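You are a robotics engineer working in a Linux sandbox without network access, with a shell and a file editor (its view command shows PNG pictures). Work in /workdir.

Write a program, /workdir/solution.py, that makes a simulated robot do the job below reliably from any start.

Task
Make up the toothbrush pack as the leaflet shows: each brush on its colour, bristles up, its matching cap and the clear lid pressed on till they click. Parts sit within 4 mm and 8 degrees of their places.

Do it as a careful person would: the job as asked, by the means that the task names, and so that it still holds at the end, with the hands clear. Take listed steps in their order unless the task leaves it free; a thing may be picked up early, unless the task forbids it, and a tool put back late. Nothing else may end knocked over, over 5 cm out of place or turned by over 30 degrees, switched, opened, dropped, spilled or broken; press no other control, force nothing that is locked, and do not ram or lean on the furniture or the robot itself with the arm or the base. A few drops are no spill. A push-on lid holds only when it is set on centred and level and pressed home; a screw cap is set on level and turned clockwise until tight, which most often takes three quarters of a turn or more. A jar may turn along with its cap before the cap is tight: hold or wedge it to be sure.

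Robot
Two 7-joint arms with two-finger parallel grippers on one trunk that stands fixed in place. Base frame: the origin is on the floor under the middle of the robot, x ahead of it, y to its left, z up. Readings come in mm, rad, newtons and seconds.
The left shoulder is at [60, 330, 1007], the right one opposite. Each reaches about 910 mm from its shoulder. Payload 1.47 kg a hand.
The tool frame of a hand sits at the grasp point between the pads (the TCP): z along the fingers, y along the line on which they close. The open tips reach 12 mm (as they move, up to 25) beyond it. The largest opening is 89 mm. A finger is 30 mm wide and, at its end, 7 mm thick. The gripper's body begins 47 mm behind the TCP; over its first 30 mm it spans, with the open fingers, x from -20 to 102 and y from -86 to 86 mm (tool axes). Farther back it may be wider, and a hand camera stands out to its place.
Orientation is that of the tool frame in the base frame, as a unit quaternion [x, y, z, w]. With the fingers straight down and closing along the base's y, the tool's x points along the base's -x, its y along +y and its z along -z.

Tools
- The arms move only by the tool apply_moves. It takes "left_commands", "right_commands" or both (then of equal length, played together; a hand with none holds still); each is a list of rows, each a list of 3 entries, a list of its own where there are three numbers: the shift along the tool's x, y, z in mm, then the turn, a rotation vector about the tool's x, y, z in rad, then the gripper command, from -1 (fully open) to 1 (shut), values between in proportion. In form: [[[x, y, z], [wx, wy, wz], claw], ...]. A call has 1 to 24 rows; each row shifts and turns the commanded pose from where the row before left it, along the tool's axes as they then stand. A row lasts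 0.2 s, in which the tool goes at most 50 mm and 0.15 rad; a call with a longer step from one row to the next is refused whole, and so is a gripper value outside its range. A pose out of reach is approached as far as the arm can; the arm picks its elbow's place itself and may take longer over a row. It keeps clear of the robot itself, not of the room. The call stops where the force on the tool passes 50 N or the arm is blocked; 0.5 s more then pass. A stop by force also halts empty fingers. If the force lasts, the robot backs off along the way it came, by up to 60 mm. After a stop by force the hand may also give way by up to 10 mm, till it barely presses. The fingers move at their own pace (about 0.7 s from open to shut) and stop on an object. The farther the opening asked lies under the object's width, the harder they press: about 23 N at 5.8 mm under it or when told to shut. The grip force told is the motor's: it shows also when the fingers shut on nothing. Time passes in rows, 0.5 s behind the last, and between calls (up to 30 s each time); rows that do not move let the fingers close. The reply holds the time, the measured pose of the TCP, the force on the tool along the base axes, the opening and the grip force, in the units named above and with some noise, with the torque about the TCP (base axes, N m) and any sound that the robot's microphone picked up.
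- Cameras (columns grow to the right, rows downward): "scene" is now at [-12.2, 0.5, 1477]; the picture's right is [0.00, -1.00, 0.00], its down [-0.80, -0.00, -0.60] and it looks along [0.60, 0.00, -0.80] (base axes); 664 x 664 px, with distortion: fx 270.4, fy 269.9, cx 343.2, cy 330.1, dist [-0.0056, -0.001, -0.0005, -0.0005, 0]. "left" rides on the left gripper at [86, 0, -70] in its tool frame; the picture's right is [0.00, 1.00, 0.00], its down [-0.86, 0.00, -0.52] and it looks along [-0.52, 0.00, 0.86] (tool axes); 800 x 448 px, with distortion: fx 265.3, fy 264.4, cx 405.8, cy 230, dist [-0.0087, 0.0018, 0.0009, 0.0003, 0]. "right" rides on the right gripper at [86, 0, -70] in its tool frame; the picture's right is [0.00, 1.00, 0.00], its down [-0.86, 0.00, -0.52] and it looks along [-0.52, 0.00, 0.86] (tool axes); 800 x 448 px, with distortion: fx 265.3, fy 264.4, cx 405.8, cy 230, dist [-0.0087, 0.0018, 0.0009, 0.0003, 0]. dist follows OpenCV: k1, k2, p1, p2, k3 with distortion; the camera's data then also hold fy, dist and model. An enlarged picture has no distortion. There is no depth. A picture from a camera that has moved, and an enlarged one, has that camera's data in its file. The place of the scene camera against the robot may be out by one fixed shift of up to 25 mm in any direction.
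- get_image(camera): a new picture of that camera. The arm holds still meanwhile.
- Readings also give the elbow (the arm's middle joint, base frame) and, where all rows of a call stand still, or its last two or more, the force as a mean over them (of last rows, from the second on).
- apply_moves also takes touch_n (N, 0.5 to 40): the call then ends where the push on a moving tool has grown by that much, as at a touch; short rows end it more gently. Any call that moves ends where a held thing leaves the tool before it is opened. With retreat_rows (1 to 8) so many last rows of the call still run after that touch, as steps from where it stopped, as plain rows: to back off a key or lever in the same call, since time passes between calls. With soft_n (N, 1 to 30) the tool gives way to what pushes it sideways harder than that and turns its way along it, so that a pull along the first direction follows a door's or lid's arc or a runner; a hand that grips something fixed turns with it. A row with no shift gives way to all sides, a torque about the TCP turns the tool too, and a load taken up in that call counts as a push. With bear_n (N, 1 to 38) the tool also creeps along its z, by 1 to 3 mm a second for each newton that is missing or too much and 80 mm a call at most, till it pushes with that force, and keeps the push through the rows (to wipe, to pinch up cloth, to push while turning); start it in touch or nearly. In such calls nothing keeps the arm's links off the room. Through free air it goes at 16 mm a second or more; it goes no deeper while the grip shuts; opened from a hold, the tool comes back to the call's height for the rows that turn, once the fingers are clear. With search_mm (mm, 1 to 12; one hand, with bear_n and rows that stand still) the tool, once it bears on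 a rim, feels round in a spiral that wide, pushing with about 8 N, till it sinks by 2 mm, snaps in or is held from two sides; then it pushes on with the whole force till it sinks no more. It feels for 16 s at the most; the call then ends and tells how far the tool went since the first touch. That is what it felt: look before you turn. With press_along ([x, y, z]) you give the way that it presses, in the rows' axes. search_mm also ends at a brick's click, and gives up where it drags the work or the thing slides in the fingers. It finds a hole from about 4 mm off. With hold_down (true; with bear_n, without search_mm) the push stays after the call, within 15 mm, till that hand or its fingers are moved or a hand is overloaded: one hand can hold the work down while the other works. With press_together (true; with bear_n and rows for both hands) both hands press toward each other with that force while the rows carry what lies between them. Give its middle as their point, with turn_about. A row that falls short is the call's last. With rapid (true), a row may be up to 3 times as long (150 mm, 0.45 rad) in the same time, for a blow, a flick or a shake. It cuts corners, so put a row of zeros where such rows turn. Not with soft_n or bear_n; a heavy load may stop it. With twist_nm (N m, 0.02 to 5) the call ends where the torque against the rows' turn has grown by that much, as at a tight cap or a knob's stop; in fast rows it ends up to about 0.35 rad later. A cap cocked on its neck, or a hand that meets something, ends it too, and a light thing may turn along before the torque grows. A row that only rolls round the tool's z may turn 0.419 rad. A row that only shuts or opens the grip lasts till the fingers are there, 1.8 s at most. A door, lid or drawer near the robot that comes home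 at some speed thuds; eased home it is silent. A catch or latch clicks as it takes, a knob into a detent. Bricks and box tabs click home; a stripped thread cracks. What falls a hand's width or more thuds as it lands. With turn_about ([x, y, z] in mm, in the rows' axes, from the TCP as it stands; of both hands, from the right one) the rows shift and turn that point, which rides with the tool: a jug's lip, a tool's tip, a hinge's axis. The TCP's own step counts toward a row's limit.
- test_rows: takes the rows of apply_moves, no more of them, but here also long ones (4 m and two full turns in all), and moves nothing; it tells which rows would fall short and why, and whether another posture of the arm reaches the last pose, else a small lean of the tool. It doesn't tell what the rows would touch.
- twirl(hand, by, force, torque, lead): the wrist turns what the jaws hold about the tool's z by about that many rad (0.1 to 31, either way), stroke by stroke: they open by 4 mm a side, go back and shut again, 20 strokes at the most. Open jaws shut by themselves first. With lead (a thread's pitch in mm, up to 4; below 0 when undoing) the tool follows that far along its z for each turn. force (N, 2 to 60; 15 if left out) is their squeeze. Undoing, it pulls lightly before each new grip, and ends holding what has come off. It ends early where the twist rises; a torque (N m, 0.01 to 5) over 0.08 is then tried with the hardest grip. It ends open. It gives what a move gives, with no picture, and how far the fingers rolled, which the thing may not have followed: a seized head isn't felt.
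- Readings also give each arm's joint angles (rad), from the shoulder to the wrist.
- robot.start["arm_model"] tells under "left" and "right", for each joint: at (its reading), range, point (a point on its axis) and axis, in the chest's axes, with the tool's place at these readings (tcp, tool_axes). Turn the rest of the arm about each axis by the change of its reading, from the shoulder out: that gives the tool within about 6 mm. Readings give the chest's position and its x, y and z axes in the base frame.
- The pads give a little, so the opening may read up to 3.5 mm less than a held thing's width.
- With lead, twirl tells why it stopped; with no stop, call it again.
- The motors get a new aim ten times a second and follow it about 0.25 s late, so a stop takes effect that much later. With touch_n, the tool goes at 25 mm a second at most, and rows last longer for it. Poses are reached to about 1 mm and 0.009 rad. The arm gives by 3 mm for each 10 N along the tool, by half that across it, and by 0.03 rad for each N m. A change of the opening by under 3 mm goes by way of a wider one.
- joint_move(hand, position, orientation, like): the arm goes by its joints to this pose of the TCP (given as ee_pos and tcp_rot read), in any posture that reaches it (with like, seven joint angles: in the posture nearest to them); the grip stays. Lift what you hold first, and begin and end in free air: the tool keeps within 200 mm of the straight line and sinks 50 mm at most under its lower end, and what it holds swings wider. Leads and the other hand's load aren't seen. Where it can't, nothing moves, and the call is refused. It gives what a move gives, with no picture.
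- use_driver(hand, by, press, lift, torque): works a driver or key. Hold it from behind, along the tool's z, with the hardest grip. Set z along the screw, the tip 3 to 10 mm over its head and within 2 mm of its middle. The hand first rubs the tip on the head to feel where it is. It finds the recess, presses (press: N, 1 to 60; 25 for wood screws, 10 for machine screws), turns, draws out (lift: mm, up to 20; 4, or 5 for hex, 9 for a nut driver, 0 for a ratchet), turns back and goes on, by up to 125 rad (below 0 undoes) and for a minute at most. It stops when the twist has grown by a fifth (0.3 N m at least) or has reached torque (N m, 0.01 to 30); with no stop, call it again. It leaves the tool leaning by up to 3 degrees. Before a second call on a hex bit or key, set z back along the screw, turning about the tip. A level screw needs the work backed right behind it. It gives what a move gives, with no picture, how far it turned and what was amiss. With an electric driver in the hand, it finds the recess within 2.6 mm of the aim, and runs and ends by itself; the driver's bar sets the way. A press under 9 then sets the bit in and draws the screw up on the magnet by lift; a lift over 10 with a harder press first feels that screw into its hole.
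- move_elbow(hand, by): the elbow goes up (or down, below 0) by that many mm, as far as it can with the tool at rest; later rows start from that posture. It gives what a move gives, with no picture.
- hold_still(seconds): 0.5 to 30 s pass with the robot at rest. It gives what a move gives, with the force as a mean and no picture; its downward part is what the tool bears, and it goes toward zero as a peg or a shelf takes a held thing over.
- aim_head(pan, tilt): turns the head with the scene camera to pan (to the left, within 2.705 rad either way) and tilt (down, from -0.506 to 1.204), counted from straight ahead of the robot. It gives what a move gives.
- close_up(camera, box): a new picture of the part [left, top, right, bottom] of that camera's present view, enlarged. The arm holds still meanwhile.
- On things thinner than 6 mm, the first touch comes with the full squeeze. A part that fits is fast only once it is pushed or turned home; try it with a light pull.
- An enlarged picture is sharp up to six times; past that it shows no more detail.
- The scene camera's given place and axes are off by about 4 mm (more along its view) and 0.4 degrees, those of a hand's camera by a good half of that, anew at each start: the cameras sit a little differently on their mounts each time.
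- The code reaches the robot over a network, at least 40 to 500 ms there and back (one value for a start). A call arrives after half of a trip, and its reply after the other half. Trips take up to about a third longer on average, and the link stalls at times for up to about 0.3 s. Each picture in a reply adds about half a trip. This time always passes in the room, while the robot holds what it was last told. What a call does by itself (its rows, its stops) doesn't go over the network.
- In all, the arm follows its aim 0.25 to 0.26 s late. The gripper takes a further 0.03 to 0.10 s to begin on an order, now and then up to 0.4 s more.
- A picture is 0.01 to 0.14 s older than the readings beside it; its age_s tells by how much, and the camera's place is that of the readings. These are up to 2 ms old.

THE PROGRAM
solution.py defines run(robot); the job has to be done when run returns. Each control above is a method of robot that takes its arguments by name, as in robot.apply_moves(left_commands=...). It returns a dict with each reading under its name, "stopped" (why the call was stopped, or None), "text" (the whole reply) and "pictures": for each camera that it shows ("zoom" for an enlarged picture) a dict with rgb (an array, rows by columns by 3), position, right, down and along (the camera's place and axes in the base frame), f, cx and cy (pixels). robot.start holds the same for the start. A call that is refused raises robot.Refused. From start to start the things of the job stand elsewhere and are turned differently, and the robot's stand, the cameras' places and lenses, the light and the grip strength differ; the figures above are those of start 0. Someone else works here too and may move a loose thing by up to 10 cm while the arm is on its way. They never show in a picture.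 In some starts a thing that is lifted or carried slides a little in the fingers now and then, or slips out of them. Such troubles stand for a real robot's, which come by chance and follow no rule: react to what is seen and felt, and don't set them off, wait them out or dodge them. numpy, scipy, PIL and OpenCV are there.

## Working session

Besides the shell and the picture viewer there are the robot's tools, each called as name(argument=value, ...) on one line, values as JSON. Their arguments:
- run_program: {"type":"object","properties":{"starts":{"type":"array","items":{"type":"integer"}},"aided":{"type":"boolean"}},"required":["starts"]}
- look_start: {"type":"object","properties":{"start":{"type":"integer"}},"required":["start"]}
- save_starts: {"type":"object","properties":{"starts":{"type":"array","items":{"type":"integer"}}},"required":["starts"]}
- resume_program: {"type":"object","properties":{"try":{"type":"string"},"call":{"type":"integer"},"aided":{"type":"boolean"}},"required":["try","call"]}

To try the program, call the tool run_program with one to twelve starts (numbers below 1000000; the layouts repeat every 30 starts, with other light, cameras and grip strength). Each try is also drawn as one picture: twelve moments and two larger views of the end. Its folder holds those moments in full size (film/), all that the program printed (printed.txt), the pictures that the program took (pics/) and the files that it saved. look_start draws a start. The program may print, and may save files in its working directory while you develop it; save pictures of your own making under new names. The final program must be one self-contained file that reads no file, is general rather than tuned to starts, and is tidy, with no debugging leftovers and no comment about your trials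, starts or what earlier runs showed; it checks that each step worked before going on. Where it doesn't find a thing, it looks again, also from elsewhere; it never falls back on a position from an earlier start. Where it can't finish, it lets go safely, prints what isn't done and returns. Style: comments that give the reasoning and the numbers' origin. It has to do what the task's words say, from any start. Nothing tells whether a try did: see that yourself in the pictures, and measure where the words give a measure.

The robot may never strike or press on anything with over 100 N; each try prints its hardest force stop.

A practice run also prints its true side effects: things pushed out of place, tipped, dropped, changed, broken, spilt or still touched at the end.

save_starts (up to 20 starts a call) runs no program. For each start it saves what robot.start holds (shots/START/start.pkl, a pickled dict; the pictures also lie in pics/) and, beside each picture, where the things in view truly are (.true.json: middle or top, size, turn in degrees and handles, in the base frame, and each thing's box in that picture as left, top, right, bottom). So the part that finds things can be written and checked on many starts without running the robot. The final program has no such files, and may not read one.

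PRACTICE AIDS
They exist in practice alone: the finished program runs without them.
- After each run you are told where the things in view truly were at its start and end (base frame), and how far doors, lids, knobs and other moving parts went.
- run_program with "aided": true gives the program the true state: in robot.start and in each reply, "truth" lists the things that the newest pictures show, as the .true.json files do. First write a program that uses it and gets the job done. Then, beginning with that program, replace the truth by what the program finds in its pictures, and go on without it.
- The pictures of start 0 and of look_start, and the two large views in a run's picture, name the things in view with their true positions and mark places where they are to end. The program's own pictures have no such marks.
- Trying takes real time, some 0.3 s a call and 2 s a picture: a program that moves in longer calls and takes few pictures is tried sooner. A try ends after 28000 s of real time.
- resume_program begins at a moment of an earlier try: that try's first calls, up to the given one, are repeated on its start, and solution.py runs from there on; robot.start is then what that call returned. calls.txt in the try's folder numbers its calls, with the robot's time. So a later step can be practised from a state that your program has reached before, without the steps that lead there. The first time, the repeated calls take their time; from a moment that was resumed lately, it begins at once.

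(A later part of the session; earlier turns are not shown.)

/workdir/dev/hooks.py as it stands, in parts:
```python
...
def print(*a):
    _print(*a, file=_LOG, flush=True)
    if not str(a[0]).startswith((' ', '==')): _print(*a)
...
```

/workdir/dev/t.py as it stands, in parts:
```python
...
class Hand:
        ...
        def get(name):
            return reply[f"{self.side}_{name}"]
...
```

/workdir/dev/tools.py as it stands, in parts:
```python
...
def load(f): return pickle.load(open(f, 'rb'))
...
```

```bash
cd /workdir; sed -n 260,520p dev/f_job.py
```

```text
                self.last[brush.name] = pose

    def straighten(self, colour):
        """Pinches a brush that lies nearly right, high up, where the fingers spare its neighbours."""
        hand, pose = self.use(self.left), self.askew[colour]
        held = self.pick(hand, Brush(colour), pose, fingers_down(pose([-22, 0, -2]), pose.yaw), 18, 2 * Brush.HALF[1])
        goal = self.resting(colour)
        goal.p[2] = pose.p[2]
        hand.move(hand.aim.shifted(2 * Z), goal.shifted(2 * Z) @ held.inv(), step=3)
        hand.touch(goal @ held.inv(), 1.5, 1)
        self.let_go(hand)

    def check_grip(self, hand, shape, held, view, spreads):
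        """Sees where a held part sits now. Sideways it can only be midway between the fingers:
        what the picture has it off by is an error in the camera's place, and is taken out."""
        seen, share = fit(shape, hand.pose @ held, [view], spreads, 8)
        if share < 0.3:
            raise Trouble(f"the {shape.name} is not seen between the fingers")
        seen = hand.pose.inv() @ seen
        hand.mount[0] -= seen.p[1]
        view.camera = view.told.nudged(hand.mount)
        shift, angle = held.distance(squared(seen))
        return squared(seen) if shift > 2 or angle > 0.06 else held

    def lay_brush(self, colour):
        hand, brush = self.use(self.left), Brush(colour)
        pose = self.locate(hand, brush, self.measure_brush)
        # Between the two rows of clips. If it lies raised, on rails or clips, the grip is deep enough
        # to keep it should it slide, and leans so that the camera sees its bristles.
        depth, pitch = (7, 0.25) if pose.p[2] > self.table + 15 else (3, 0)
        tips = pose([-22, 0, -depth])
        held = self.pick(hand, brush, pose, fingers_down(tips, pose.yaw, pitch), 18, 2 * Brush.HALF[1])
        # It is carried low, 10 mm over the other brushes' bristles, so that a slip does no harm.
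        hand.travel(self.seat(colour).shifted(16 * Z) @ held.inv(), self.table + 41, step=30)
        view = hand.look(self.base(BASE.extent))
        held = self.check_grip(hand, brush, held, view, [5, 2, 5, 0.002, 0.1, 0.005])
        self.track_base(view)
        tool = self.seat(colour) @ held.inv()
        hand.move(tool.shifted(14 * Z), step=15)
        hand.move(tool.shifted(9 * Z), step=5)
        # On top of the clips it stops 7 mm high; the next look will show that.
        hand.touch(tool.shifted(-4 * Z), 1.5, 2)
        self.let_go(hand)

    def track_base(self, view):
        pose, share = fit(BASE, self.base, [view], LEVEL, 8)
        if share < 0.3:
            raise Trouble("the base is no longer where it was")
        self.base = Pose.flat(pose.p, pose.yaw)

    # ------------------------------------------------------------ the caps

    def hold_brush(self, colour):
        """Shut fingers press the handle between its clips, which holds the base too. They lean
        back so far that the other hand's camera stays 15 mm off this wrist; their lower corner bears."""
        hand, pitch = self.left, 0.43
        tips = self.seat(colour)([Base.BARE_X[0] - 4, 0, Brush.HALF[2] + FINGER_HALF * np.sin(pitch)])
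        hand.opening = 0
        hand.travel(fingers_down(tips + 15 * Z, self.base.yaw + np.pi, -pitch), self.clear)
        hand.move(fingers_down(tips + 4 * Z, self.base.yaw + np.pi, -pitch), step=10)
        hand.send([hand.aim] * 6, bear_n=7, hold_down=True, press_along=(-hand.pose.R[2]).tolist())
        if abs(hand.tips[2] - tips[2]) > 3:
            raise Trouble(f"the {colour} brush was not felt in its place")

    def cap_grip(self, hand, cap, pose):
        """Chooses the grip that has room among the other caps and the lid. Gives the tool's pose,
        the width between the fingers and whether the cap can be pushed on with that grip."""
        boxes = [(find.shifted(Cap.HALF[2] * Z), Cap.HALF[:2]) for colour in set(Base.LANES) - self.capped - {cap.colour}
                 for find, _ in spot(Cap(colour), [hand.overview], self.table)[:1]]
        boxes += [(find.shifted(-Handle.HEIGHT * Z), Handle.LID_HALF) for find, _ in spot(HANDLE, [hand.overview], self.table)[:1]]
        # Gripped high and toward the closed end, it shows its mouth and passes between the other brushes.
        # Any other grip, by a corner or by the ends, serves only to get it out of the crowd.
        grips = [(fingers_down(pose([x, 0, 0.5]), pose.yaw + np.pi, 0.1), 2 * Cap.HALF[1] + 0.5, x in (6, 10, 2))
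                 for x in (6, 10, 2, -8, 22, -22)]
        grips += [(fingers_down(pose([0, y, 0.5]), pose.yaw + way), 2 * Cap.HALF[0] + 0.5, False)
                  for y in (0, 8, -8, 15, -15) for way in (-np.pi / 2, np.pi / 2) if np.cos(pose.yaw + way) > 0]
        grips.sort(key=lambda grip: -min(finger_room(grip[0], grip[1] + 6, boxes), 2.5))
        return grips[self.blocked[cap.name] % len(grips)]

    def fit_cap(self, colour):
        hand, cap, brush = self.use(self.right), Cap(colour), Brush(colour)
        if self.blocked[cap.name]:
            self.survey(hand, *LOOKOUTS[0])
        pose = self.locate(hand, cap, self.measure_cap)
        self.cap_yaw[colour] = pose.yaw
        tool, width, workable = self.cap_grip(hand, cap, pose)
        if not workable:                   # it is laid crosswise on the free table before the heads
            held = self.pick(hand, cap, pose, tool, width + 6, width)
            spare = [self.base @ Pose.flat([Base.HALF[0] + 21, 0, Cap.HALF[2] - Base.FLOOR], way) for way in (np.pi / 2, -np.pi / 2)]
            place = min(spare, key=lambda place: abs(hand.twist(place @ held.inv())))
            self.last[cap.name], self.cap_yaw[colour], self.blocked[cap.name] = place, place.yaw, 0
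            return self.set_down(hand, place @ held.inv())
        self.hold_brush(colour)
        held = self.pick(hand, cap, pose, tool, width + 6, width)
        # Home, its 2 mm end wall meets the head, and it is centred on head and bristles.
        home = Pose([Brush.HALF[0] + 2 - Cap.HALF[0], 0, 4.4])
        before = 2 * Cap.HALF[0] - 2       # so far out, its mouth is at the head's tip
        hand.travel(self.seat(colour) @ home.shifted([before + 12, 0, 7]) @ held.inv(), self.table + 43, step=30)
        held = self.check_grip(hand, cap, held, hand.look((hand.pose @ held)(cap.extent)), [0.02, 2, 5, 0.002, 0.002, 0.005])
        view = hand.look(self.base(corners((60, 76, 0)) + 85 * X))
        self.track_base(view)
        head, _ = fit(brush, self.seat(colour), [view], [3, 1, 0.1, 0.002, 0.002, 0.015], 4)
        if find_mark(view, head, Brush.TUFTS, 1)[1] < LIKE:
            raise Trouble(f"the {brush.name}'s bristles are not seen")

        def tool(out, dy=0.0, dz=0.0):
            return head @ home.shifted([out, dy, dz]) @ held.inv()

        # The picture hardly shows how far it has slid down; set on the base's rim, it is felt.
        hand.move(tool(before + 6, 0, 3), step=10)
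        if hand.touch(tool(before + 6, 0, -7), 1.5, 1.5) < 1:
            raise Trouble(f"the {cap.name} was not felt on the base's rim")
        cap_pose = hand.pose @ held
        held = hand.pose.inv() @ cap_pose.shifted(Z * (self.table + Base.FLOOR + Base.RIM + Cap.HALF[2] - cap_pose.p[2]))
        # The head has 1.2 mm of room in the cap each way; where it is blocked, it tries beside.
        clicks = hand.clicks
        for beside in ((0, 0), (0, 1.2), (1.1, 0), (-1.1, 0), (0, -1.0)):
            hand.move(tool(before + 7, *beside), step=5)
            hand.move(tool(before + 3, *beside), step=5)
            if hand.touch(tool(before - 8, *beside), 3, 2) < 2.5:
                hand.touch(tool(-3, *beside), 4, 3)
                if hand.clicks == clicks:
                    hand.touch(tool(-8, *beside), 6, 1.5)
            if hand.clicks > clicks:
                self.capped.add(colour)
                self.let_go(hand, 15 * self.base.R[:, 0] + 25 * Z)
                self.left.move(self.left.aim.shifted(30 * Z), step=10)
                return
        hand.move(tool(before + 10), step=10)
        self.cap_yaw[colour] += np.pi      # perhaps that was its closed end
        raise Trouble(f"the {cap.name} did not go on")

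    # ------------------------------------------------------------ the lid

    def fit_lid(self):
        hand = self.use(self.right)
        pose = self.locate(hand, HANDLE, self.measure_lid)
        # With the wrist leaning back the arm reaches the pack wherever it stands.
        tool = fingers_down(pose([0, 0, -10]), pose.yaw, 0.25)
        held = self.pick(hand, HANDLE, pose, tool, 44, 2 * Handle.HALF[1])
        hand.source = self.lid_home = self.lid_home or hand.source
        # The lid's edge passes 15 mm over the tipped-up brush tails.
        carry = self.table + Base.FLOOR + 45 + Handle.TOP - 10
        # Nothing can be measured well through the lid, so it waits aside while the other hand looks.
        hand.travel(self.lid_home.shifted((carry - self.lid_home(TIP * Z)[2]) * Z), carry, step=25)
        hand.parked = True
        self.inspect(self.left)
        self.left.park(self.clear)
        if self.missing() != ["the lid"] or not self.at_work_place():
            self.lid_home = None
            return self.set_down(hand, hand.source)
        place = self.base @ Pose.flat([0, 0, Handle.TOP], np.pi)
        tool = place @ held.inv()
        hand.travel(tool.shifted(42 * Z), carry, step=25)
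        # Its end has to pass behind the wall at the brushes' tails, 17 mm high, with about 1 mm to spare.
        for back, height in ((0.4, 34), (2.0, 21)):
            goal = tool.shifted(back * place.R[:, 0])
            hand.move(goal.shifted(height * Z), step=5)
            hand.touch(goal.shifted(11 * Z), 2, 2.5)
            if hand.touch(goal.shifted(-3 * Z), 2, 1.5) < 13:
                break
        self.last[HANDLE.name] = place
        self.let_go(hand)
        self.press_lid(place)

    def press_lid(self, place):
        """The lid has 1 mm to spare inside the rim, about what the arm errs by, so it often lands with
        a side on the rim. Shut fingers feel its height, push it till it has dropped in, and press."""
        hand = self.use(min(self.hands, key=lambda hand: hand.stretch(fingers_down(place.p))))
        hand.opening, clicks = 0, hand.clicks

        def tool(point):
            return fingers_down(place(point), place.yaw)

        for side in (Y, -Y, X, -X, None):
            hand.travel(tool(18 * Z), place.p[2] + 18, step=25)
            # Inside the rim it is felt 2 mm high, with one side on the rim 4 mm, with more of them 7 mm.
            hand.touch(tool(9 * Z), 1.5, 2)
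            hand.touch(tool(2.3 * Z), 1.2, 0.8)
            height = hand.tips[2] - place.p[2]
            if height > 13:
                raise Trouble(f"the lid stands on something, {height:.0f} mm too high")
            for force in (18, 26) * int(height < 3.1):     # it clicks at 16 N at the most
                if hand.touch(tool(-14 * Z), force, 2) < 8:
                    raise Trouble("the lid's handle is not where it was let go")
                if hand.clicks > clicks:
                    break
            hand.move(hand.aim.shifted(16 * Z), step=10)
            if hand.clicks > clicks:
                self.closed = True
                return
            if side is not None:                   # the finger's end pushes the handle to 3 mm past its place
                meet = side * (Handle.HALF + [FINGER_HALF, 7, 0]) + (height - 6) * Z
                hand.travel(tool(meet + 8 * side), place.p[2] + 18, step=12)
                hand.touch(tool(meet - 3 * side), 4, 1.2)
                hand.move(tool(meet + 5 * side), step=5)
        raise Trouble("the lid did not click")

    # ------------------------------------------------------------ the whole

    def missing(self):
        return ([f"the {colour} brush" for colour in Base.LANES if colour not in self.laid]
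                + [f"the {colour} cap" for colour in Base.LANES if colour not in self.capped]
                + ["the lid"] * (not self.closed))

    def advance(self):
        """Looks at the pack and does the first thing that is still to do, in the leaflet's order."""
        if self.work is None:
            return self.first_look()
        if self.lid_home:                  # the lid is about and may be in the way
            return self.fit_lid()
        self.inspect(self.right if self.left.parked and not self.right.parked else self.left)
        if not self.at_work_place():
            return self.slide_base()
        if not self.felt:
            self.feel_floor()
        for hand in self.hands[::-1]:
            if hand.mount is None:
                return self.calibrate_camera(hand)
        for colour in Base.LANES:
            if colour not in self.laid:
                return self.straighten(colour) if colour in self.askew else self.lay_brush(colour)
        for colour in Base.LANES:
            if colour not in self.capped:
                return self.fit_cap(colour)
        return self.fit_lid()

    def recover(self):
        """Puts back what is still held, and takes both hands away."""
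        for hand in self.hands[::-1]:
            if hand.source:
                self.set_down(hand, hand.source)
            if not hand.parked:
                hand.park(self.clear)


def run(robot):
    job = Job(robot)
    for hand in job.hands:
        hand.park()
    troubles, troubled = 0, False
    for _ in range(60):                    # the job takes 14 steps when all goes well
        try:
            if troubled or job.closed:
                job.recover()
            if job.closed or troubles > MAX_TROUBLES:
                break
            troubled = False
            job.advance()
        except (Trouble, robot.Refused) as trouble:
            print(f"Trouble: {trouble}")
            troubles, troubled = troubles + 1, True
    print("The pack is made up." if job.closed else "Not done: " + ", ".join(job.missing()))


MAX_TROUBLES = 6
```

```bash
cd /workdir; cat dev/sm.sh dev/ed.py dev/tr.py dev/v.py dev/mk.sh dev/tools.py; cut -c1-260 runs/032_start21/log.txt | head -70
```

```text
#!/bin/bash
# sm.sh run-prefix : troubles and the lid's story of each try
for r in /workdir/runs/$1*; do echo "## ${r##*/} $(grep -c '^== ' $r/log.txt) steps; $(tail -1 $r/log.txt)"; awk '/^== /{s=$2 $3 " " $4} /^Trouble|^Not done|Traceback|Error/{print "   " s ": " $0} /^== (straighten|set_down)/{print "   " $0} / grip /&&!/\[ ?6\./&&!/check/{print "   " s $0}' $r/log.txt | cut -c1-160
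echo "   lid: $(grep -E 'touch (press_lid|fit_lid)|heard|inject' $r/log.txt | awk '/inject|fit_lid/{f=1} f' | sed -E 's/ +touch (f|p)[a-z]+_lid c[0-9]+ short=([-0-9.]+).*/\1\2/; s/.*snap.*/SNAP/; s/ +/ /g' | tr '\n' ' ')"; done
H, J, M, V, K = 'dev/d_hand.py', 'dev/f_job.py', 'dev/c_model.py', 'dev/b_view.py', 'dev/hooks.py'
def sub(f, a, b):
    s = open(f).read(); assert s.count(a) == 1, (f, s.count(a), a); open(f, 'w').write(s.replace(a, b))
def between(f, a, b, new):
    s = open(f).read(); i = s.index(a); j = s.index(b, i); open(f, 'w').write(s[:i] + new + s[j:])
import sys, re
# tr.py run pattern [before after count] : the log's sections round the troubles
t = open(f'runs/{sys.argv[1]}/log.txt').read(); pat = sys.argv[2]
b, a, n = (list(map(int, sys.argv[3:6])) + [0, 0, 1][len(sys.argv[3:6]):])
parts = re.split(r'(?m)^(?=== )', t); shown = set()
for i, p in enumerate(parts):
    if re.search(pat, p) and n > 0:
        n -= 1
        for k in range(max(0, i - b), min(len(parts), i + a + 1)):
            if k not in shown:
                shown.add(k); print('\n'.join(re.sub(r'\.0\b| +(?=[ \]])', '', l)[:230] for l in parts[k].split('\n') if 'fit inspect' not in l and l))
import sys, glob, pickle, cv2, numpy as np
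from PIL import Image
# v.py out cols pattern...   : contact sheet of saved views
out, cols = sys.argv[1], int(sys.argv[2]); ims = []
for p in sys.argv[3:]:
    for f in sorted(glob.glob(p)):
        im = cv2.imdecode(pickle.load(open(f, 'rb'))['jpg'], 1)[..., ::-1].copy()
        cv2.putText(im, f[-40:], (3, 14), 0, 0.5, (255, 255, 0), 1); ims.append(im)
h = max(i.shape[0] for i in ims); w = max(i.shape[1] for i in ims)
W = Image.new('RGB', (w * cols, h * ((len(ims) + cols - 1) // cols)))
for n, i in enumerate(ims): W.paste(Image.fromarray(i), (n % cols * w, n // cols * h))
if W.width > 1600: W = W.resize((1600, W.height * 1600 // W.width), Image.LANCZOS)
W.save(out)
#!/bin/bash
# offline test: core + loader + test script
cd /workdir; cat dev/a_geo.py dev/b_view.py dev/c_model.py dev/d_hand.py $(ls dev/e_find.py dev/f_job.py 2>/dev/null) dev/ld.py $1 > dev/t.py; shift; python3 dev/t.py "$@"
import numpy as np, pickle, cv2
from scipy.spatial.transform import Rotation as Rot
from scipy.optimize import least_squares
from PIL import Image, ImageDraw
np.set_printoptions(precision=2, suppress=True, linewidth=160)
def load(f): return pickle.load(open(f, 'rb'))
def camR(p):
    return Rot.from_matrix(np.array([p['right'], p['down'], p['along']]).T).as_matrix()
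def corrected(p, c):
    q = dict(p); R = camR(p)
    q['position'] = p['position'] + R @ c[:3]
    R = R @ Rot.from_rotvec(c[3:6]).as_matrix()
    q['right'], q['down'], q['along'] = R.T
    return q
def proj(p, P):
    d = (np.asarray(P, float) - p['position']) @ camR(p)
    x, y = d[..., 0] / d[..., 2], d[..., 1] / d[..., 2]
    if p.get('dist') is not None:
        k1, k2, p1, p2, k3 = p['dist']; r2 = x * x + y * y; k = 1 + k1 * r2 + k2 * r2 * r2
        x, y = x * k + 2 * p1 * x * y + p2 * (r2 + 2 * x * x), y * k + p1 * (r2 + 2 * y * y) + 2 * p2 * x * y
    return np.stack([p['cx'] + p['f'] * x, p['cy'] + p.get('fy', p['f']) * y], -1)
def ray(p, uv):
    uv = np.asarray(uv, float)
    d = np.stack([(uv[..., 0] - p['cx']) / p['f'], (uv[..., 1] - p['cy']) / p.get('fy', p['f']), np.ones(uv.shape[:-1])], -1)
    return d @ camR(p).T
def hit(p, uv, z):
    d = ray(p, uv); return p['position'] + d * ((z - p['position'][2]) / d[..., 2])[..., None]
def ortho(p, o, ex, ey, xr, yr, s=4, grid=10):
    xs = np.arange(xr[0], xr[1], 1 / s); ys = np.arange(yr[1], yr[0], -1 / s)
    X, Y = np.meshgrid(xs, ys)
    uv = proj(p, o + X[..., None] * ex + Y[..., None] * ey).astype(np.float32)
    im = cv2.remap(p['rgb'], uv[..., 0], uv[..., 1], cv2.INTER_LINEAR)
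    if grid:
        for x in range(int(np.ceil(xr[0] / grid) * grid), int(xr[1]), grid):
            u = int(round((x - xr[0]) * s)); im[::3, u] = (255, 0, 0) if x == 0 else (0, 0, 0)
            cv2.putText(im, str(x), (u + 1, 10), 0, 0.33, (0, 0, 255), 1)
        for y in range(int(np.floor(yr[1] / grid) * grid), int(yr[0]), -grid):
            v = int(round((yr[1] - y) * s)); im[v, ::3] = (255, 0, 0) if y == 0 else (0, 0, 0)
            cv2.putText(im, str(y), (1, v + 10), 0, 0.33, (0, 0, 255), 1)
    return im
== first_look [] c2 t=7.2
  spot base ['v1', 'v2'] [([603.0, -39.0], 79, 0.89)]
  fit measure_base base v3 s=0.98 d=[-2.7 -3.   0.4 -0.   0.1 -1.3] at [605.1 -42.5 744.4] 78.2  [([601.0, -40.0, 750.0], 78.0, 0)]
== slide_base [] c11 t=27.4
  touch slide_base c15 short=8.3 err=[-0.5  0.4 -8.3  0.3 -0.  -0.3] gap=23.8 F=[0.1, 0.4, 0.3]
  fit measure_base base v4 s=0.92 d=[ 1.5  0.7 -1.7  0.   0.1  0. ] at [628.4 -31.1 742.3] -89.8  [([628.0, -31.0, 750.0], -90.0, 0)]
== feel_floor [] c25 t=71.2
  touch feel_floor c30 short=9.5 err=[ 0.2 -0.3 -9.5 -0.1 -0.1 -0.1] gap=0.0 F=[-0.1, 0.4, 0.1]
== calibrate_camera [] c30 t=89.5
  cal [-0.2  3.5 -3.1 -0.2 -0.  -0. ] [629.6 -41.5 739.8] -91.47 [inf inf 1.6 inf]
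Trouble: the pictures of the base don't agree with each other
  fit measure_base base v9 s=0.09 d=[ 9.8  1.4 -5.5 -0.   0.  -1.4] at [629.8 -40.9 734.3] -91.2  [([724.0, -46.0, 750.0], -90.0, 0)]
  spot base ['v1'] [([599.0, -39.0], 78, 0.96)]
  fit measure_base base v10 s=0.04 d=[ 3.2  0.3  0.2 -0.   0.  -1.5] at [599. -36. 740.] 76.5  [([724.0, -46.0, 750.0], -90.0, 0)]
  spot base ['v11'] []
  spot base ['v12'] []
  spot base ['v13'] [([723.0, -46.0], -90, 0.96)]
  fit measure_base base v14 s=0.95 d=[-0.2 -0.8  3.9  0.   0.   0.2] at [721.7 -45.5 743.7] -89.8  [([724.0, -46.0, 750.0], -90.0, 0)]
== slide_base [] c57 t=151.6
  touch slide_base c61 short=8.8 err=[ 0.1  0.7 -8.8 -0.1 -0.2  0.2] gap=24.4 F=[0.6, 1.2, 0.0]
  fit measure_base base v15 s=0.93 d=[-0.5  1.5  2.8  0.   0.1 -0.3] at [629.2 -26.6 742.6] -90.1  [([629.0, -27.0, 750.0], -90.0, 0)]
== calibrate_camera [] c68 t=178.0
  cal [-0.1 -2.6  1.9 -0.4 -0.1 -0.1] [629.1 -26.9 740. ] -90.05 [0.1 0.5 0.3 0.1]
Trouble: the pictures of the base don't agree with each other
  fit measure_base base v20 s=0.99 d=[-0.4 -3.4  4.2 -0.   0.   0.1] at [625.9 -26.2 744. ] -90.1  [([629.0, -27.0, 750.0], -90.0, 0)]
== calibrate_camera [] c82 t=209.0
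  cal [-0.6 -2.   2.1 -0.2  0.1 -0.2] [628.9 -27.  740. ] -89.88 [0.3 0.4 0.2 0.1]
Trouble: the pictures of the base don't agree with each other
  fit measure_base base v25 s=1.00 d=[0.1 0.1 4.3 0.  0.  0. ] at [625.9 -26.2 744.1] -90.1  [([629.0, -27.0, 750.0], -90.0, 0)]
== calibrate_camera [] c97 t=243.9
  cal [-0.1 -2.3  1.9 -0.3  0.  -0.1] [629.2 -26.8 740. ] -89.99 [0.2 0.4 0.2 0.2]
Trouble: the pictures of the base don't agree with each other
  fit measure_base base v30 s=0.99 d=[-0.2  0.2  4.1  0.   0.  -0. ] at [626.1 -26.  743.9] -90.1  [([629.0, -27.0, 750.0], -90.0, 0)]
== calibrate_camera [] c112 t=278.8
  cal [-0.4 -2.5  2.  -0.3  0.1 -0.2] [629.  -26.7 740. ] -89.94 [0.2 0.4 0.2 0.1]
Trouble: the pictures of the base don't agree with each other
  fit measure_base base v35 s=1.00 d=[ 0.2 -0.1  4.3 -0.   0.   0. ] at [626.  -26.2 744.1] -90.1  [([629.0, -27.0, 750.0], -90.0, 0)]
== calibrate_camera [] c127 t=313.7
  cal [ 0.2 -2.7  1.9 -0.4 -0.1 -0.1] [629.2 -26.7 740. ] -90.04 [0.1 0.4 0.2 0.2]
Trouble: the pictures of the base don't agree with each other
  fit measure_base base v40 s=1.00 d=[-0.1  0.   4.2  0.   0.1 -0. ] at [626.  -26.1 744. ] -90.1  [([629.0, -27.0, 750.0], -90.0, 0)]
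== calibrate_camera [] c142 t=348.8
  cal [-0.3 -2.1  2.2 -0.2  0.  -0.1] [629.1 -26.9 740. ] -90.03 [0.2 0.4 0.3 0.1]
Trouble: the pictures of the base don't agree with each other
Not done: the blue brush, the pink brush, the green brush, the orange brush, the blue cap, the pink cap, the green cap, the orange cap, the lid
calls 155 pictures 44 clock 379.9 real 328
```

```bash
cd /workdir; cut -c1-240 runs/032_start35/log.txt | head -30; ls runs/032_start35 | head -30; echo; cut -c1-240 runs/032_start36/log.txt | head -14; python3 dev/tr.py 032_start36 'set_down' 1 3 1
```

```text
== first_look [] c2 t=7.4
  spot base ['v1', 'v2'] [([699.0, -107.0], 172, 0.96)]
  fit measure_base base v3 s=0.79 d=[ 2.1 -1.9 -8.5 -0.   0.  -0.4] at [ 697.2 -104.8  735.5] 171.4  [([698.0, -107.0, 750.0], 171.0, 0)]
== slide_base [] c10 t=24.8
  touch slide_base c14 short=17.2 err=[  0.6   0.5 -17.2  -0.1   0.   -0. ] gap=23.6 F=[0.4, -0.2, -0.3]
Trouble: a finger landed on something at the base's rim
  fit measure_base base v4 s=0.81 d=[-1.1 -0.5 -8.  -0.   0.  -0.1] at [ 698.3 -104.5  736. ] 171.3  [([698.0, -107.0, 750.0], 171.0, 0)]
== slide_base [] c19 t=51.8
  touch slide_base c24 short=16.4 err=[  0.   -0.  -16.4  -0.1   0.1  -0.1] gap=23.6 F=[-0.4, -0.3, 0.0]
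Trouble: a finger landed on something at the base's rim
  fit measure_base base v5 s=0.85 d=[-0.2 -0.2 -8.1 -0.   0.   0.1] at [ 698.6 -104.3  735.9] 171.4  [([699.0, -107.0, 750.0], 171.0, 0)]
== slide_base [] c28 t=76.2
  touch slide_base c32 short=16.8 err=[  0.2   0.9 -16.8   0.    0.    0.1] gap=23.6 F=[0.4, -0.2, 0.4]
Trouble: a finger landed on something at the base's rim
  fit measure_base base v6 s=0.81 d=[-0.2 -0.1 -7.9 -0.   0.   0. ] at [ 698.8 -104.3  736.1] 171.4  [([699.0, -106.0, 750.0], 171.0, 0)]
== slide_base [] c36 t=99.6
  touch slide_base c40 short=16.4 err=[ -0.3  -0.2 -16.4   0.    0.   -0. ] gap=23.6 F=[-0.1, 0.6, -0.1]
Trouble: a finger landed on something at the base's rim
  fit measure_base base v7 s=0.87 d=[-0.6 -0.2 -7.7  0.   0.  -0. ] at [ 699.4 -104.2  736.3] 171.4  [([699.0, -106.0, 750.0], 171.0, 0)]
== slide_base [] c44 t=122.8
  touch slide_base c48 short=16.3 err=[  0.4  -1.  -16.2   0.    0.   -0. ] gap=23.6 F=[0.2, -1.4, -0.1]
Trouble: a finger landed on something at the base's rim
  fit measure_base base v8 s=0.85 d=[-0.2 -0.3 -7.9 -0.   0.   0. ] at [ 699.7 -104.   736.1] 171.4  [([700.0, -106.0, 750.0], 171.0, 0)]
== slide_base [] c52 t=146.3
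  touch slide_base c56 short=16.4 err=[ -0.6  -0.7 -16.4   0.    0.    0.1] gap=23.6 F=[0.1, 0.0, 0.7]
Trouble: a finger landed on something at the base's rim
  fit measure_base base v9 s=0.89 d=[-0.7 -0.2 -7.8 -0.   0.1  0. ] at [ 700.4 -103.9  736.2] 171.4  [([700.0, -106.0, 750.0], 171.0, 0)]
== slide_base [] c60 t=169.6
  touch slide_base c64 short=16.5 err=[ -0.1  -0.2 -16.5   0.    0.    0. ] gap=23.6 F=[-1.1, 0.0, 0.5]
Trouble: a finger landed on something at the base's rim
001_l_survey.pkl
002_r_survey.pkl
003_l_measure_base.pkl
004_l_measure_base.pkl
005_l_measure_base.pkl
006_l_measure_base.pkl
007_l_measure_base.pkl
008_l_measure_base.pkl
009_l_measure_base.pkl
calls.txt
film
film.png
log.txt
pics
printed.txt
solution.py
state0002.st
state0008.st
state0016.st
state0026.st
state0034.st
state0042.st
state0050.st
state0058.st

== first_look [] c2 t=4.5
  spot base ['v1', 'v2'] [([665.0, -69.0], -146, 0.96)]
  fit measure_base base v3 s=0.93 d=[ 5.5  1.6 -0.   0.  -0.1  0.9] at [661.5 -73.2 744. ] -145.4  [([666.0, -71.0, 750.0], -145.0, 0)]
== slide_base [] c10 t=21.1
  touch slide_base c14 short=8.5 err=[ 0.1 -0.5 -8.5  0.   0.   0.1] gap=23.3 F=[-0.6, -0.3, 0.7]
  fit measure_base base v4 s=0.93 d=[-8.2 -0.   1.   0.   0.1  0.2] at [592.1 -99.5 745. ] -89.8  [([593.0, -102.0, 750.0], -90.0, 0)]
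== feel_floor [] c22 t=52.2
  touch feel_floor c26 short=10.9 err=[  1.2   1.7 -10.8  -0.2  -0.    0. ] gap=0.2 F=[0.3, -0.1, 0.4]
== calibrate_camera [] c26 t=67.0
  cal [ 1.1  1.4  1.8 -0.2  0.  -0.1] [ 593.  -102.8  743.8] -89.72 [0.1 0.1 0.  0. ]
  fit measure_base base v9 s=0.93 d=[-0.1 -0.  -0.1  0.   0.  -0. ] at [ 593.  -102.7  743.7] -89.8  [([593.0, -103.0, 750.0], -90.0, 0)]
== calibrate_camera [] c39 t=96.2
  cal [-1.5  2.6  2.4 -0.2  0.2  0.1] [ 592.5 -102.9  743.8] -89.78 [0.1 0.1 0.1 0.1]
  fit measure_base base v14 s=0.96 d=[ 0.4  0.3 -0.2 -0.  -0.  -0. ] at [ 592.9 -103.3  743.6] -89.8  [([593.0, -103.0, 750.0], -90.0, 0)]
== fit_cap ['blue'] c122 t=261.9
 spot blue cap ['v2'] [([658, -268], 92, 0.98), ([599, -63], 73, 0.6)]
 fit measure_cap blue cap v31 s=0.90 d=[ 2.8 0. 3.2 -0. -0. 0.1] at [ 657.9 -271.2 757.] -88.4 [([658, -272, 754], -179, 90)]
 fit measure_cap blue cap v32 s=0.93 d=[ 1.2 0. -3. 0. -0. -0.4] at [ 658. -272.4 754.] -88.8 [([658, -272, 754], -179, 90)]
 grip [22. -0. 0.5] (np.float64(16.5), False)
 touch pick c131 short=0 err=[-0.1 0.2 -0.1 0.3 -0.1 0.] gap=22 F=[-1.1, -0.6, -0.1]
== set_down [] c132 t=295.8
 touch set_down c134 short=22.4 err=[ 2.5 -0.2 -22.3 0.3 0.3 -0.3] gap=16.2 F=[-0.4, -0.4, 0.3]
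 fit measure_base base v33 s=0.83 d=[-0.3 0.3 -0.1 0. 0. 0.] at [ 591.8 -102.5 743.7] -89.1 [([592, -102, 750], -89, 0)]
== fit_cap ['blue'] c139 t=311.3
 fit measure_cap blue cap v34 s=0.46 d=[-6. -6.2 3.9 0. -0. -4.7] at [ 599.4 -224.5 753.4] 176.2 [([597, -222, 748], -1, 90)]
 fit measure_cap blue cap v35 s=0.30 d=[ 1.6 -1.2 7.1 0. 0. -4.4] at [ 597.9 -223.2 760.5] 171.8 [([597, -222, 748], -1, 90)]
 grip [22. -0. 0.5] (np.float64(16.5), False)
 touch pick c145 short=-0.3 err=[-0.5 0.2 0.2 -0.2 -0.1 -0.1] gap=22.4 F=[-0.6, 0.2, -0.5]
Trouble: the fingers shut to 0 mm at the blue cap
 fit measure_base base v36 s=0.84 d=[-0.1 -0.2 -0.3 0. -0. -0.] at [ 591.6 -102.4 743.5] -89.1 [([592, -102, 750], -89, 0)]
== fit_cap ['blue'] c150 t=348.4
 spot blue cap ['v2'] [([658, -268], 92, 0.98), ([599, -63], 73, 0.6)]
 fit measure_cap blue cap v37 s=0.00 d=[0. 0. 0. 0. 0. 0.] at [ 657.8 -268.4 753.8] 91.5 [([597, -222, 748], -1, 90)]
 spot blue cap ['v38'] [([598, -223], 1, 0.98), ([551, -154], 130, 0.83)]
 fit measure_cap blue cap v39 s=0.38 d=[-1.1 -0.3 4.5 0. -0. 0.8] at [ 599.5 -222.4 758.3] -178.2 [([597, -222, 748], -1, 90)]
 fit measure_cap blue cap v40 s=0.38 d=[ 1.5 0.8 3.4 0. -0. -6.9] at [ 598.1 -223.2 761.6] 174.9 [([597, -222, 748], -1, 90)]
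 grip [6. 0. 0.5] (np.float64(16.5), True)
 touch pick c167 short=-0.4 err=[ 0.1 -0.7 0.4 0. 0.1 0.] gap=22.4 F=[-0.2, -0.4, -0.8]
Trouble: the fingers shut to 0 mm at the blue cap
 fit measure_base base v41 s=0.82 d=[ 0.8 0.6 -0.3 -0. -0. -0.] at [ 592.2 -103.3 743.5] -89.1 [([593, -103, 750], -89, 0)]
== fit_cap ['blue'] c176 t=427.2
 spot blue cap ['v38'] [([598, -223], 1, 0.98), ([551, -154], 130, 0.83)]
 fit measure_cap blue cap v42 s=0.33 d=[-2.2 -0.2 3.3 0. -0. 0.1] at [ 600.6 -222.5 757.1] -178.9 [([597, -222, 748], -1, 90)]
 fit measure_cap blue cap v43 s=0.36 d=[ 2.5 0.7 3.8 0. -0. -5.4] at [ 598.1 -223.2 760.9] 175.8 [([597, -222, 748], -1, 90)]
 grip [ 6. -0. 0.5] (np.float64(16.5), True)
 touch pick c188 short=0 err=[-0.8 -0.4 -0.1 -0.2 0.1 0.1] gap=22.8 F=[-0.5, 0, 0.2]
Trouble: the fingers shut to 0 mm at the blue cap
 fit measure_base base v44 s=0.82 d=[ 0.2 0.8 -0.1 -0. -0. -0.] at [ 593. -103.5 743.7] -89.1 [([593, -103, 750], -89, 0)]
```

```bash
cd /workdir; python3 dev/v.py /tmp/a.png 2 runs/032_start35/003* runs/032_start35/001* runs/032_start36/001* runs/032_start36/002* runs/032_start36/004* runs/032_start36/031*; cat dev/ld.py
```

```text
import pickle, glob, sys, time
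from PIL import Image
np.set_printoptions(precision=2, suppress=True, linewidth=170)
def six(p): return p.six() * [1, 1, 1, 57.3, 57.3, 57.3]
def ld(pattern, mount='kept'):
    f = sorted(glob.glob(pattern))[0]; d = pickle.load(open(f, 'rb'))
    R = d['told'][1]
    v = View(dict(rgb=cv2.imdecode(d['jpg'], 1)[..., ::-1], position=d['told'][0], right=R[:, 0], down=R[:, 1], along=R[:, 2], f=d['f'][0], fy=d['f'][1], cx=d['c'][0], cy=d['c'][1]), None if isinstance(mount, str) else mount)
    if isinstance(mount, str): v.camera = Pose(*d['cam'])
    v.blocks = d.get('blocks', ()); v.d = d; v.name = f
    if 'tool' in d: v.tool = Pose(*d['tool'])
    return v
def draw(v, items, reach=1.0):
    im = v.rgb.copy()
    for shape, pose in items:
        for g in shape.edges(pose.inv()(v.camera.p)):
            for u in v.project(pose(g[0])): cv2.circle(im, tuple(np.round(u * 16).astype(int).tolist()), 20, (255, 255, 255), -1, cv2.LINE_AA, 4)
        for u in find_edges(v, pose, shape, reach)[1]: cv2.circle(im, tuple(np.round(u * 16).astype(int).tolist()), 14, (0, 0, 0), -1, cv2.LINE_AA, 4)
    cv2.putText(im, v.name[-34:], (3, 12), 0, 0.45, (255, 255, 0), 1)
    return im
def sheet(ims, cols=2, name='m1.png', width=1600):
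    h = max(i.shape[0] for i in ims); w = max(i.shape[1] for i in ims)
    W = Image.new('RGB', (w * cols, h * ((len(ims) + cols - 1) // cols)))
    for n, i in enumerate(ims): W.paste(Image.fromarray(i), (n % cols * w, n // cols * h))
    if W.width > width: W = W.resize((width, W.height * width // W.width), Image.LANCZOS)
    W.save(name)
```

View /tmp/a.png

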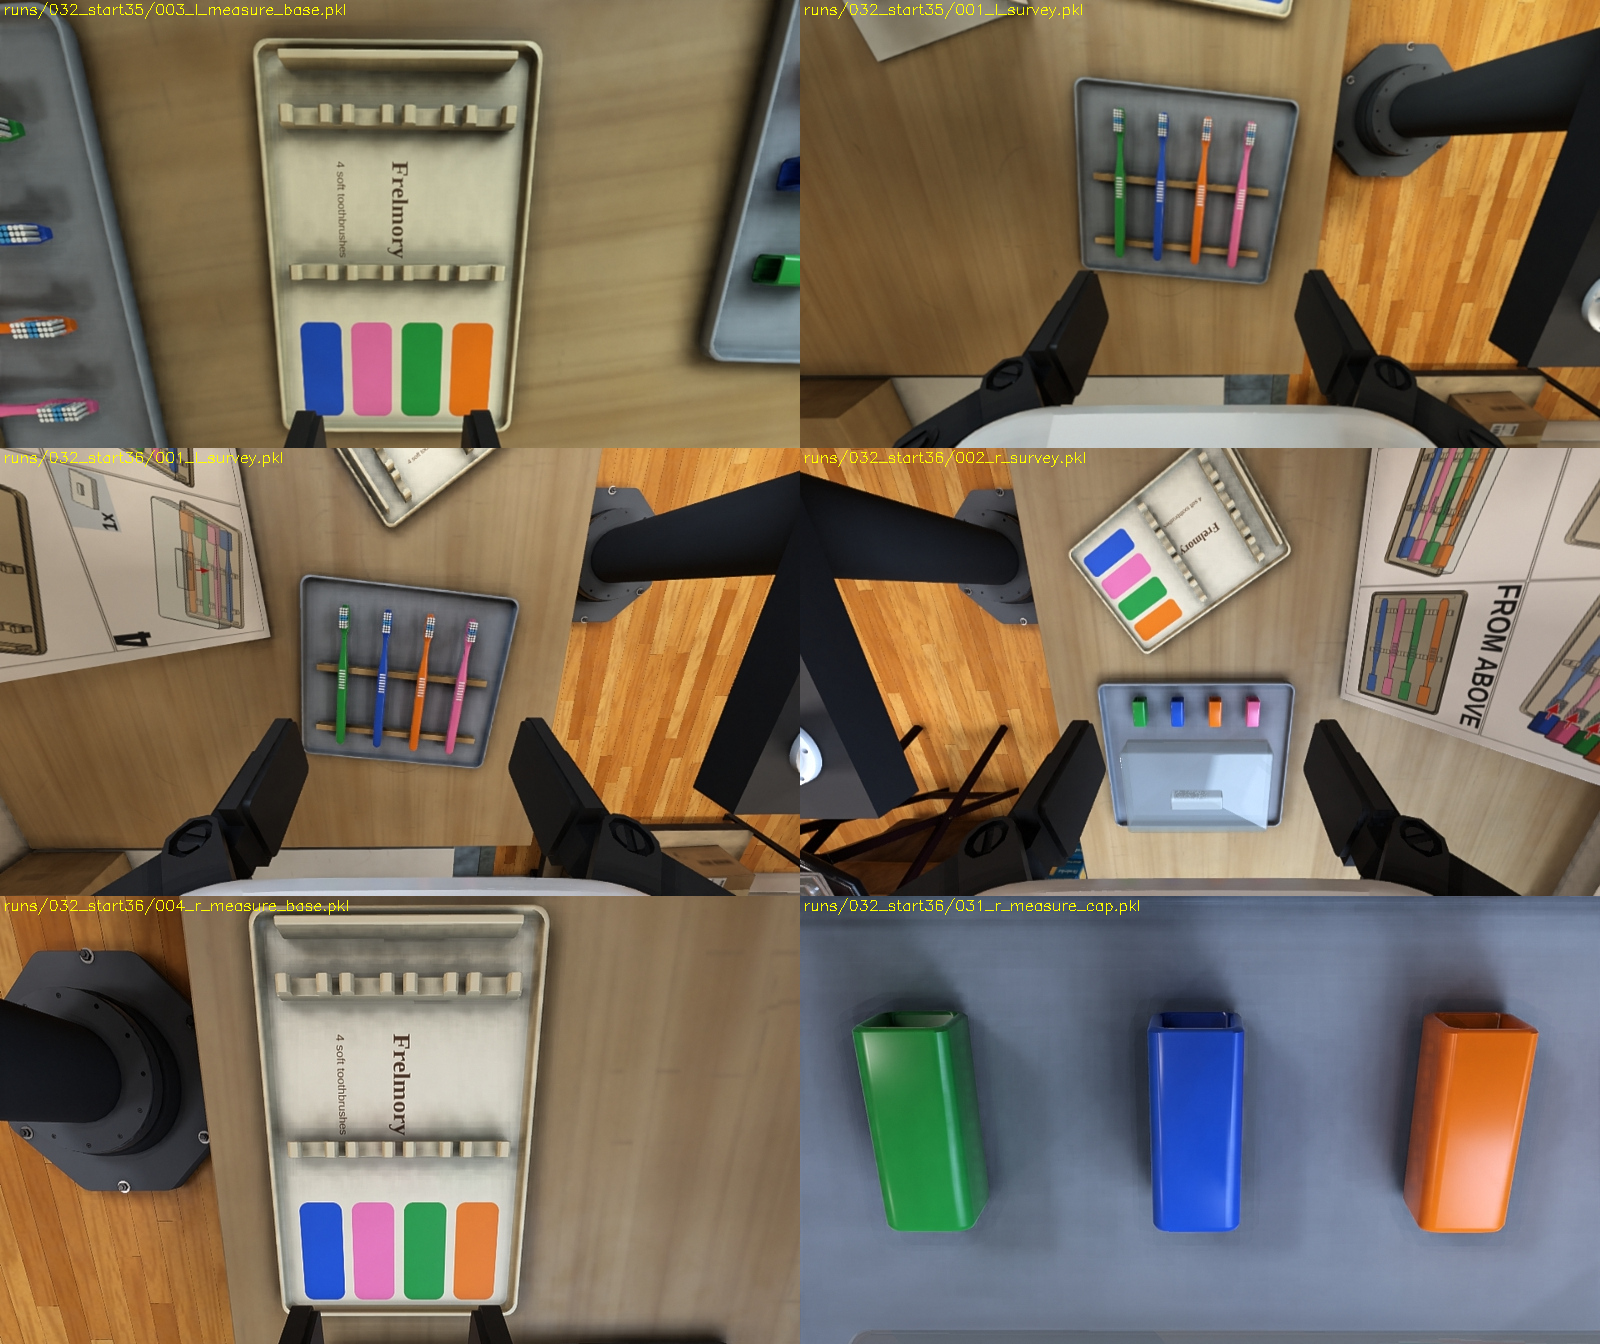

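```bash
cd /workdir; cat dev/moved.py; python3 dev/moved.py 2>&1 | tail -40; ls runs | wc -l; sed -n 1,25p runs/032_start21/calls.txt | cut -c1-150; sed -n 26,34p runs/032_start21/calls.txt | cut -c1-150
```

```text
import pickle,glob,sys,numpy as np
# moved.py runs... : jumps of loose things between consecutive views (aided runs)
for run in sys.argv[1:]:
    last={}
    for f in sorted(glob.glob(run+'/[0-9]*.pkl')):
        for t in pickle.load(open(f,'rb')).get('truth') or []:
            n=t['name']; c=np.array(t['centre'])
            if n in last:
                c0,y0,f0=last[n]; d=c-c0
                if np.hypot(*d[:2])>8 and np.hypot(*d[:2])<130 and abs(d[2])<4 and 'base' not in n and abs(c[1])>140 and abs(c0[1])>140:
                    print(run[5:],n,c0,y0,'->',c,t['yaw'],t['tilt'],f0,f.split('/')[-1][:-4])
            last[n]=(c,t['yaw'],f.split('/')[-1][:3])
77
1 1.9 s joint_move
2 7.2 s joint_move
3 10.6 s apply_moves
4 10.7 s get_image
5 14.2 s apply_moves
6 14.2 s get_image
7 18.4 s apply_moves
8 19.2 s joint_move
9 25.0 s apply_moves
10 27.4 s apply_moves
11 27.5 s close_up
12 33.3 s apply_moves
13 35.0 s joint_move
14 39.4 s apply_moves
15 42.5 s apply_moves
16 43.7 s apply_moves
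17 44.9 s apply_moves
18 50.3 s apply_moves
19 55.7 s apply_moves
20 59.9 s apply_moves
21 60.9 s apply_moves
22 62.6 s apply_moves
23 68.2 s apply_moves
24 71.2 s apply_moves
25 71.3 s close_up
26 76.7 s apply_moves
27 77.5 s joint_move
28 83.3 s apply_moves
29 85.7 s apply_moves
30 89.5 s apply_moves
31 93.8 s apply_moves
32 94.8 s joint_move
33 98.4 s apply_moves
34 98.5 s close_up
```

```bash
cd /workdir; python3 dev/moved.py runs/0[12][0-9]_* runs/03* 2>&1 | tail -40; for n in 5 6 7 8; do python3 - <<E
import pickle,glob
d=pickle.load(open(glob.glob('runs/032_start21/00${n}_*')[0],'rb'))
print([(t['name'],t['centre']) for t in d['truth'] if 'base' in t['name']], d['tool'][0].round())
E
done
```

```text
025_start11 pack lid [ 684. -335.  769.] 0.0 -> [ 702. -256.  769.] 0.0 0 059 060_l_measure_base
027_start16 blue brush cap [ 658. -217.  754.] 180.0 -> [ 633. -235.  754.] 179.0 90 032 033_l_measure_base
027_start19 green brush cap [ 608. -217.  754.] 180.0 -> [ 672. -225.  754.] -170.0 90 042 043_l_measure_base
029_start21 green brush cap [ 608. -217.  754.] 180.0 -> [ 663. -230.  754.] -150.0 90 042 043_l_measure_base
032_start31 orange brush cap [ 708. -167.  754.] -180.0 -> [ 620. -181.  754.] 173.0 90 047 048_l_measure_base
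[('toothbrush pack base', [724.0, -46.0, 750.0])] [ 628. -177.  948.]
[('toothbrush pack base', [724.0, -46.0, 750.0])] [ 644. -103.  886.]
[('toothbrush pack base', [724.0, -46.0, 750.0])] [ 583. -112.  880.]
[('toothbrush pack base', [724.0, -46.0, 750.0])] [ 629. -170.  834.]
```

```bash
cd /workdir; ls shots | tr '\n' ' '; ls shots/0 shots/0/pics; python3 - <<'E'
import json,glob,numpy as np
for s in range(30):
    T={}
    for f in glob.glob(f'shots/{s}/pics/*.true.json'):
        d=json.load(open(f))
        for t in (d if isinstance(d,list) else d.get('things',d)):
            T[t['name']]=t
    if s==0: print([(k,v.get('size')) for k,v in T.items()])
    g=lambda k:[ (v['centre'][:2],v['yaw']) for n,v in T.items() if k in n]
    br=np.array([c for c,_ in g('toothbrush') if True]); 
    print(s,'base',g('pack base'),'trays',g('tray'),'brush',[v['centre'][1] for n,v in T.items() if n.endswith('toothbrush')],'cap',[v['centre'][1] for n,v in T.items() if n.endswith('cap')], g('lid'), g('leaflet'))
E
```

```text
0 1 10 11 12 13 14 15 16 17 18 19 2 20 21 22 23 24 25 26 27 28 29 3 4 5 6 7 8 9 shots/0:
pics
start.pkl

shots/0/pics:
000_left.json
000_left.png
000_left.true.json
000_right.json
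000_right.png
000_right.true.json
000_scene.json
000_scene.png
000_scene.true.json
[('toothbrush pack base', [214.0, 146.0, 21.0]), ('blue toothbrush', [12.0, 16.0, 185.0]), ('pink toothbrush', [12.0, 16.0, 185.0]), ('green toothbrush', [12.0, 16.0, 185.0]), ('orange toothbrush', [12.0, 16.0, 185.0]), ('blue brush cap', [16.0, 20.0, 36.0]), ('pink brush cap', [16.0, 20.0, 36.0]), ('green brush cap', [16.0, 20.0, 36.0]), ('orange brush cap', [16.0, 20.0, 36.0]), ('pack lid', [207.0, 139.0, 50.0]), ('cap tray', [240.0, 260.0, 14.0])]
0 base [([698.0, 48.0], -177.0)] trays [([683.0, -297.0], -90.0)] brush [277.0, 271.0, 280.0, 274.0] cap [-217.0, -217.0, -217.0, -217.0] [([683.0, -334.0], 0.0)] []
1 base [([604.0, -10.0], 177.0)] trays [([683.0, -247.0], -90.0)] brush [347.0, 348.0, 347.0, 348.0] cap [-167.0, -167.0, -167.0, -167.0] [([683.0, -284.0], 0.0)] []
2 base [([646.0, -26.0], -87.0)] trays [] brush [290.0, 294.0, 287.0, 292.0] cap [-217.0, -217.0, -217.0, -217.0] [([733.0, -334.0], 0.0)] []
3 base [([664.0, 38.0], 78.0)] trays [] brush [349.0, 336.0, 356.0, 342.0] cap [-167.0, -167.0, -167.0, -167.0] [([683.0, -284.0], 0.0)] []
4 base [([664.0, -76.0], 77.0)] trays [] brush [229.0, 237.0, 225.0, 233.0] cap [-267.0, -267.0, -267.0, -267.0] [([733.0, -384.0], 0.0)] []
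5 base [([698.0, -107.0], 171.0)] trays [([719.0, -423.0], -100.0), ([724.0, 169.0], -96.0)] brush [168.0, 178.0, 163.0, 173.0] cap [-340.0, -358.0, -331.0, -349.0] [([713.0, -460.0], -10.0)] []
6 base [([666.0, -71.0], -145.0)] trays [([763.0, 733.0], -90.0)] brush [227.0, 239.0, 222.0, 233.0] cap [-267.0, -267.0, -267.0, -267.0] [([683.0, -384.0], 0.0)] []
7 base [([625.0, -77.0], -99.0)] trays [] brush [203.0, 227.0, 191.0, 215.0] cap [-267.0, -267.0, -267.0, -267.0] [([683.0, -384.0], 0.0)] []
8 base [([763.0, 83.0], 86.0)] trays [] brush [355.0, 352.0, 357.0, 353.0] cap [-167.0, -167.0, -167.0, -167.0] [([683.0, -284.0], 0.0)] []
9 base [([693.0, -1.0], 166.0)] trays [([683.0, -297.0], -90.0), ([671.0, 271.0], -69.0)] brush [281.0, 245.0, 299.0, 263.0] cap [-217.0, -217.0, -217.0, -217.0] [([683.0, -334.0], 0.0)] [([982.0, -132.0], -87.0)]
10 base [([709.0, 73.0], -135.0)] trays [([683.0, -197.0], -90.0)] brush [365.0, 367.0, 363.0, 366.0] cap [-117.0, -117.0, -117.0, -117.0] [([683.0, -234.0], 0.0)] []
11 base [([644.0, 28.0], -7.0)] trays [([665.0, 292.0], -104.0)] brush [287.0, 311.0, 276.0, 299.0] cap [-217.0, -217.0, -217.0, -217.0] [([683.0, -334.0], 0.0)] []
12 base [([687.0, 17.0], 6.0)] trays [([687.0, 343.0], -86.0)] brush [346.0, 340.0, 349.0, 343.0] cap [-167.0, -167.0, -167.0, -167.0] [([683.0, -284.0], 0.0)] []
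13 base [([611.0, 39.0], 25.0)] trays [([687.0, 300.0], -96.0)] brush [299.0, 308.0, 294.0, 304.0] cap [-167.0, -167.0, -167.0, -167.0] [([683.0, -284.0], 0.0)] []
14 base [([689.0, 49.0], -178.0)] trays [([733.0, -247.0], -90.0)] brush [321.0, 315.0, 324.0, 318.0] cap [-167.0, -167.0, -167.0, -167.0] [([733.0, -284.0], 0.0)] []
15 base [([620.0, 110.0], 78.0)] trays [([684.0, 399.0], -87.0)] brush [402.0, 397.0, 405.0, 400.0] cap [-114.0, -129.0, -107.0, -121.0] [([667.0, -234.0], -8.0)] []
16 base [([701.0, -20.0], -85.0)] trays [([683.0, -297.0], -90.0), ([686.0, 254.0], -102.0)] brush [250.0, 271.0, 240.0, 261.0] cap [-217.0, -217.0, -217.0, -217.0] [([683.0, -334.0], 0.0)] []
17 base [([694.0, -50.0], 114.0)] trays [] brush [229.0, 228.0, 230.0, 229.0] cap [-267.0, -267.0, -267.0, -267.0] [([733.0, -384.0], 0.0)] []
18 base [([694.0, -30.0], 71.0)] trays [([694.0, 290.0], -101.0), ([683.0, -297.0], -90.0)] brush [286.0, 305.0, 277.0, 296.0] cap [-217.0, -217.0, -217.0, -217.0] [([683.0, -334.0], 0.0)] []
19 base [([637.0, -19.0], -180.0)] trays [([683.0, -297.0], -90.0), ([681.0, 299.0], -104.0)] brush [295.0, 319.0, 282.0, 307.0] cap [-217.0, -217.0, -217.0, -217.0] [([683.0, -334.0], 0.0)] []
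20 base [([657.0, 31.0], 30.0)] trays [([660.0, 314.0], -77.0)] brush [321.0, 299.0, 333.0, 310.0] cap [-167.0, -167.0, -167.0, -167.0] [([683.0, -284.0], 0.0)] []
21 base [([601.0, -40.0], 78.0)] trays [([658.0, 246.0], -84.0)] brush [250.0, 240.0, 255.0, 245.0] cap [-217.0, -217.0, -217.0, -217.0] [([683.0, -334.0], 0.0)] []
22 base [([691.0, -15.0], -18.0)] trays [([665.0, 291.0], -80.0), ([683.0, -297.0], -90.0)] brush [297.0, 281.0, 305.0, 289.0] cap [-217.0, -217.0, -217.0, -217.0] [([683.0, -334.0], 0.0)] []
23 base [([687.0, 28.0], -175.0)] trays [] brush [347.0, 344.0, 349.0, 346.0] cap [-167.0, -167.0, -167.0, -167.0] [([733.0, -284.0], 0.0)] []
24 base [([665.0, -45.0], -15.0)] trays [([699.0, 257.0], -91.0)] brush [258.0, 260.0, 257.0, 259.0] cap [-217.0, -217.0, -217.0, -217.0] [([683.0, -334.0], 0.0)] []
25 base [([653.0, -68.0], 7.0)] trays [([690.0, 195.0], -91.0), ([683.0, -397.0], -90.0)] brush [196.0, 199.0, 195.0, 198.0] cap [-317.0, -317.0, -317.0, -317.0] [([683.0, -434.0], 0.0)] []
26 base [([638.0, 90.0], 112.0)] trays [([700.0, 379.0], -103.0), ([683.0, -197.0], -90.0)] brush [375.0, 398.0, 364.0, 387.0] cap [-117.0, -117.0, -117.0, -117.0] [([683.0, -234.0], 0.0)] []
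27 base [([690.0, -21.0], 33.0)] trays [([680.0, 281.0], -100.0), ([683.0, -297.0], -90.0)] brush [278.0, 295.0, 270.0, 287.0] cap [-217.0, -217.0, -217.0, -217.0] [([683.0, -334.0], 0.0)] []
28 base [([646.0, -88.0], -162.0)] trays [([693.0, 203.0], -101.0)] brush [200.0, 219.0, 191.0, 209.0] cap [-349.0, -322.0, -362.0, -336.0] [([714.0, -455.0], 15.0)] []
29 base [([742.0, -13.0], 107.0)] trays [([683.0, -297.0], -90.0), ([701.0, 255.0], -86.0)] brush [258.0, 251.0, 262.0, 255.0] cap [-217.0, -217.0, -217.0, -217.0] [([683.0, -334.0], 0.0)] []
```

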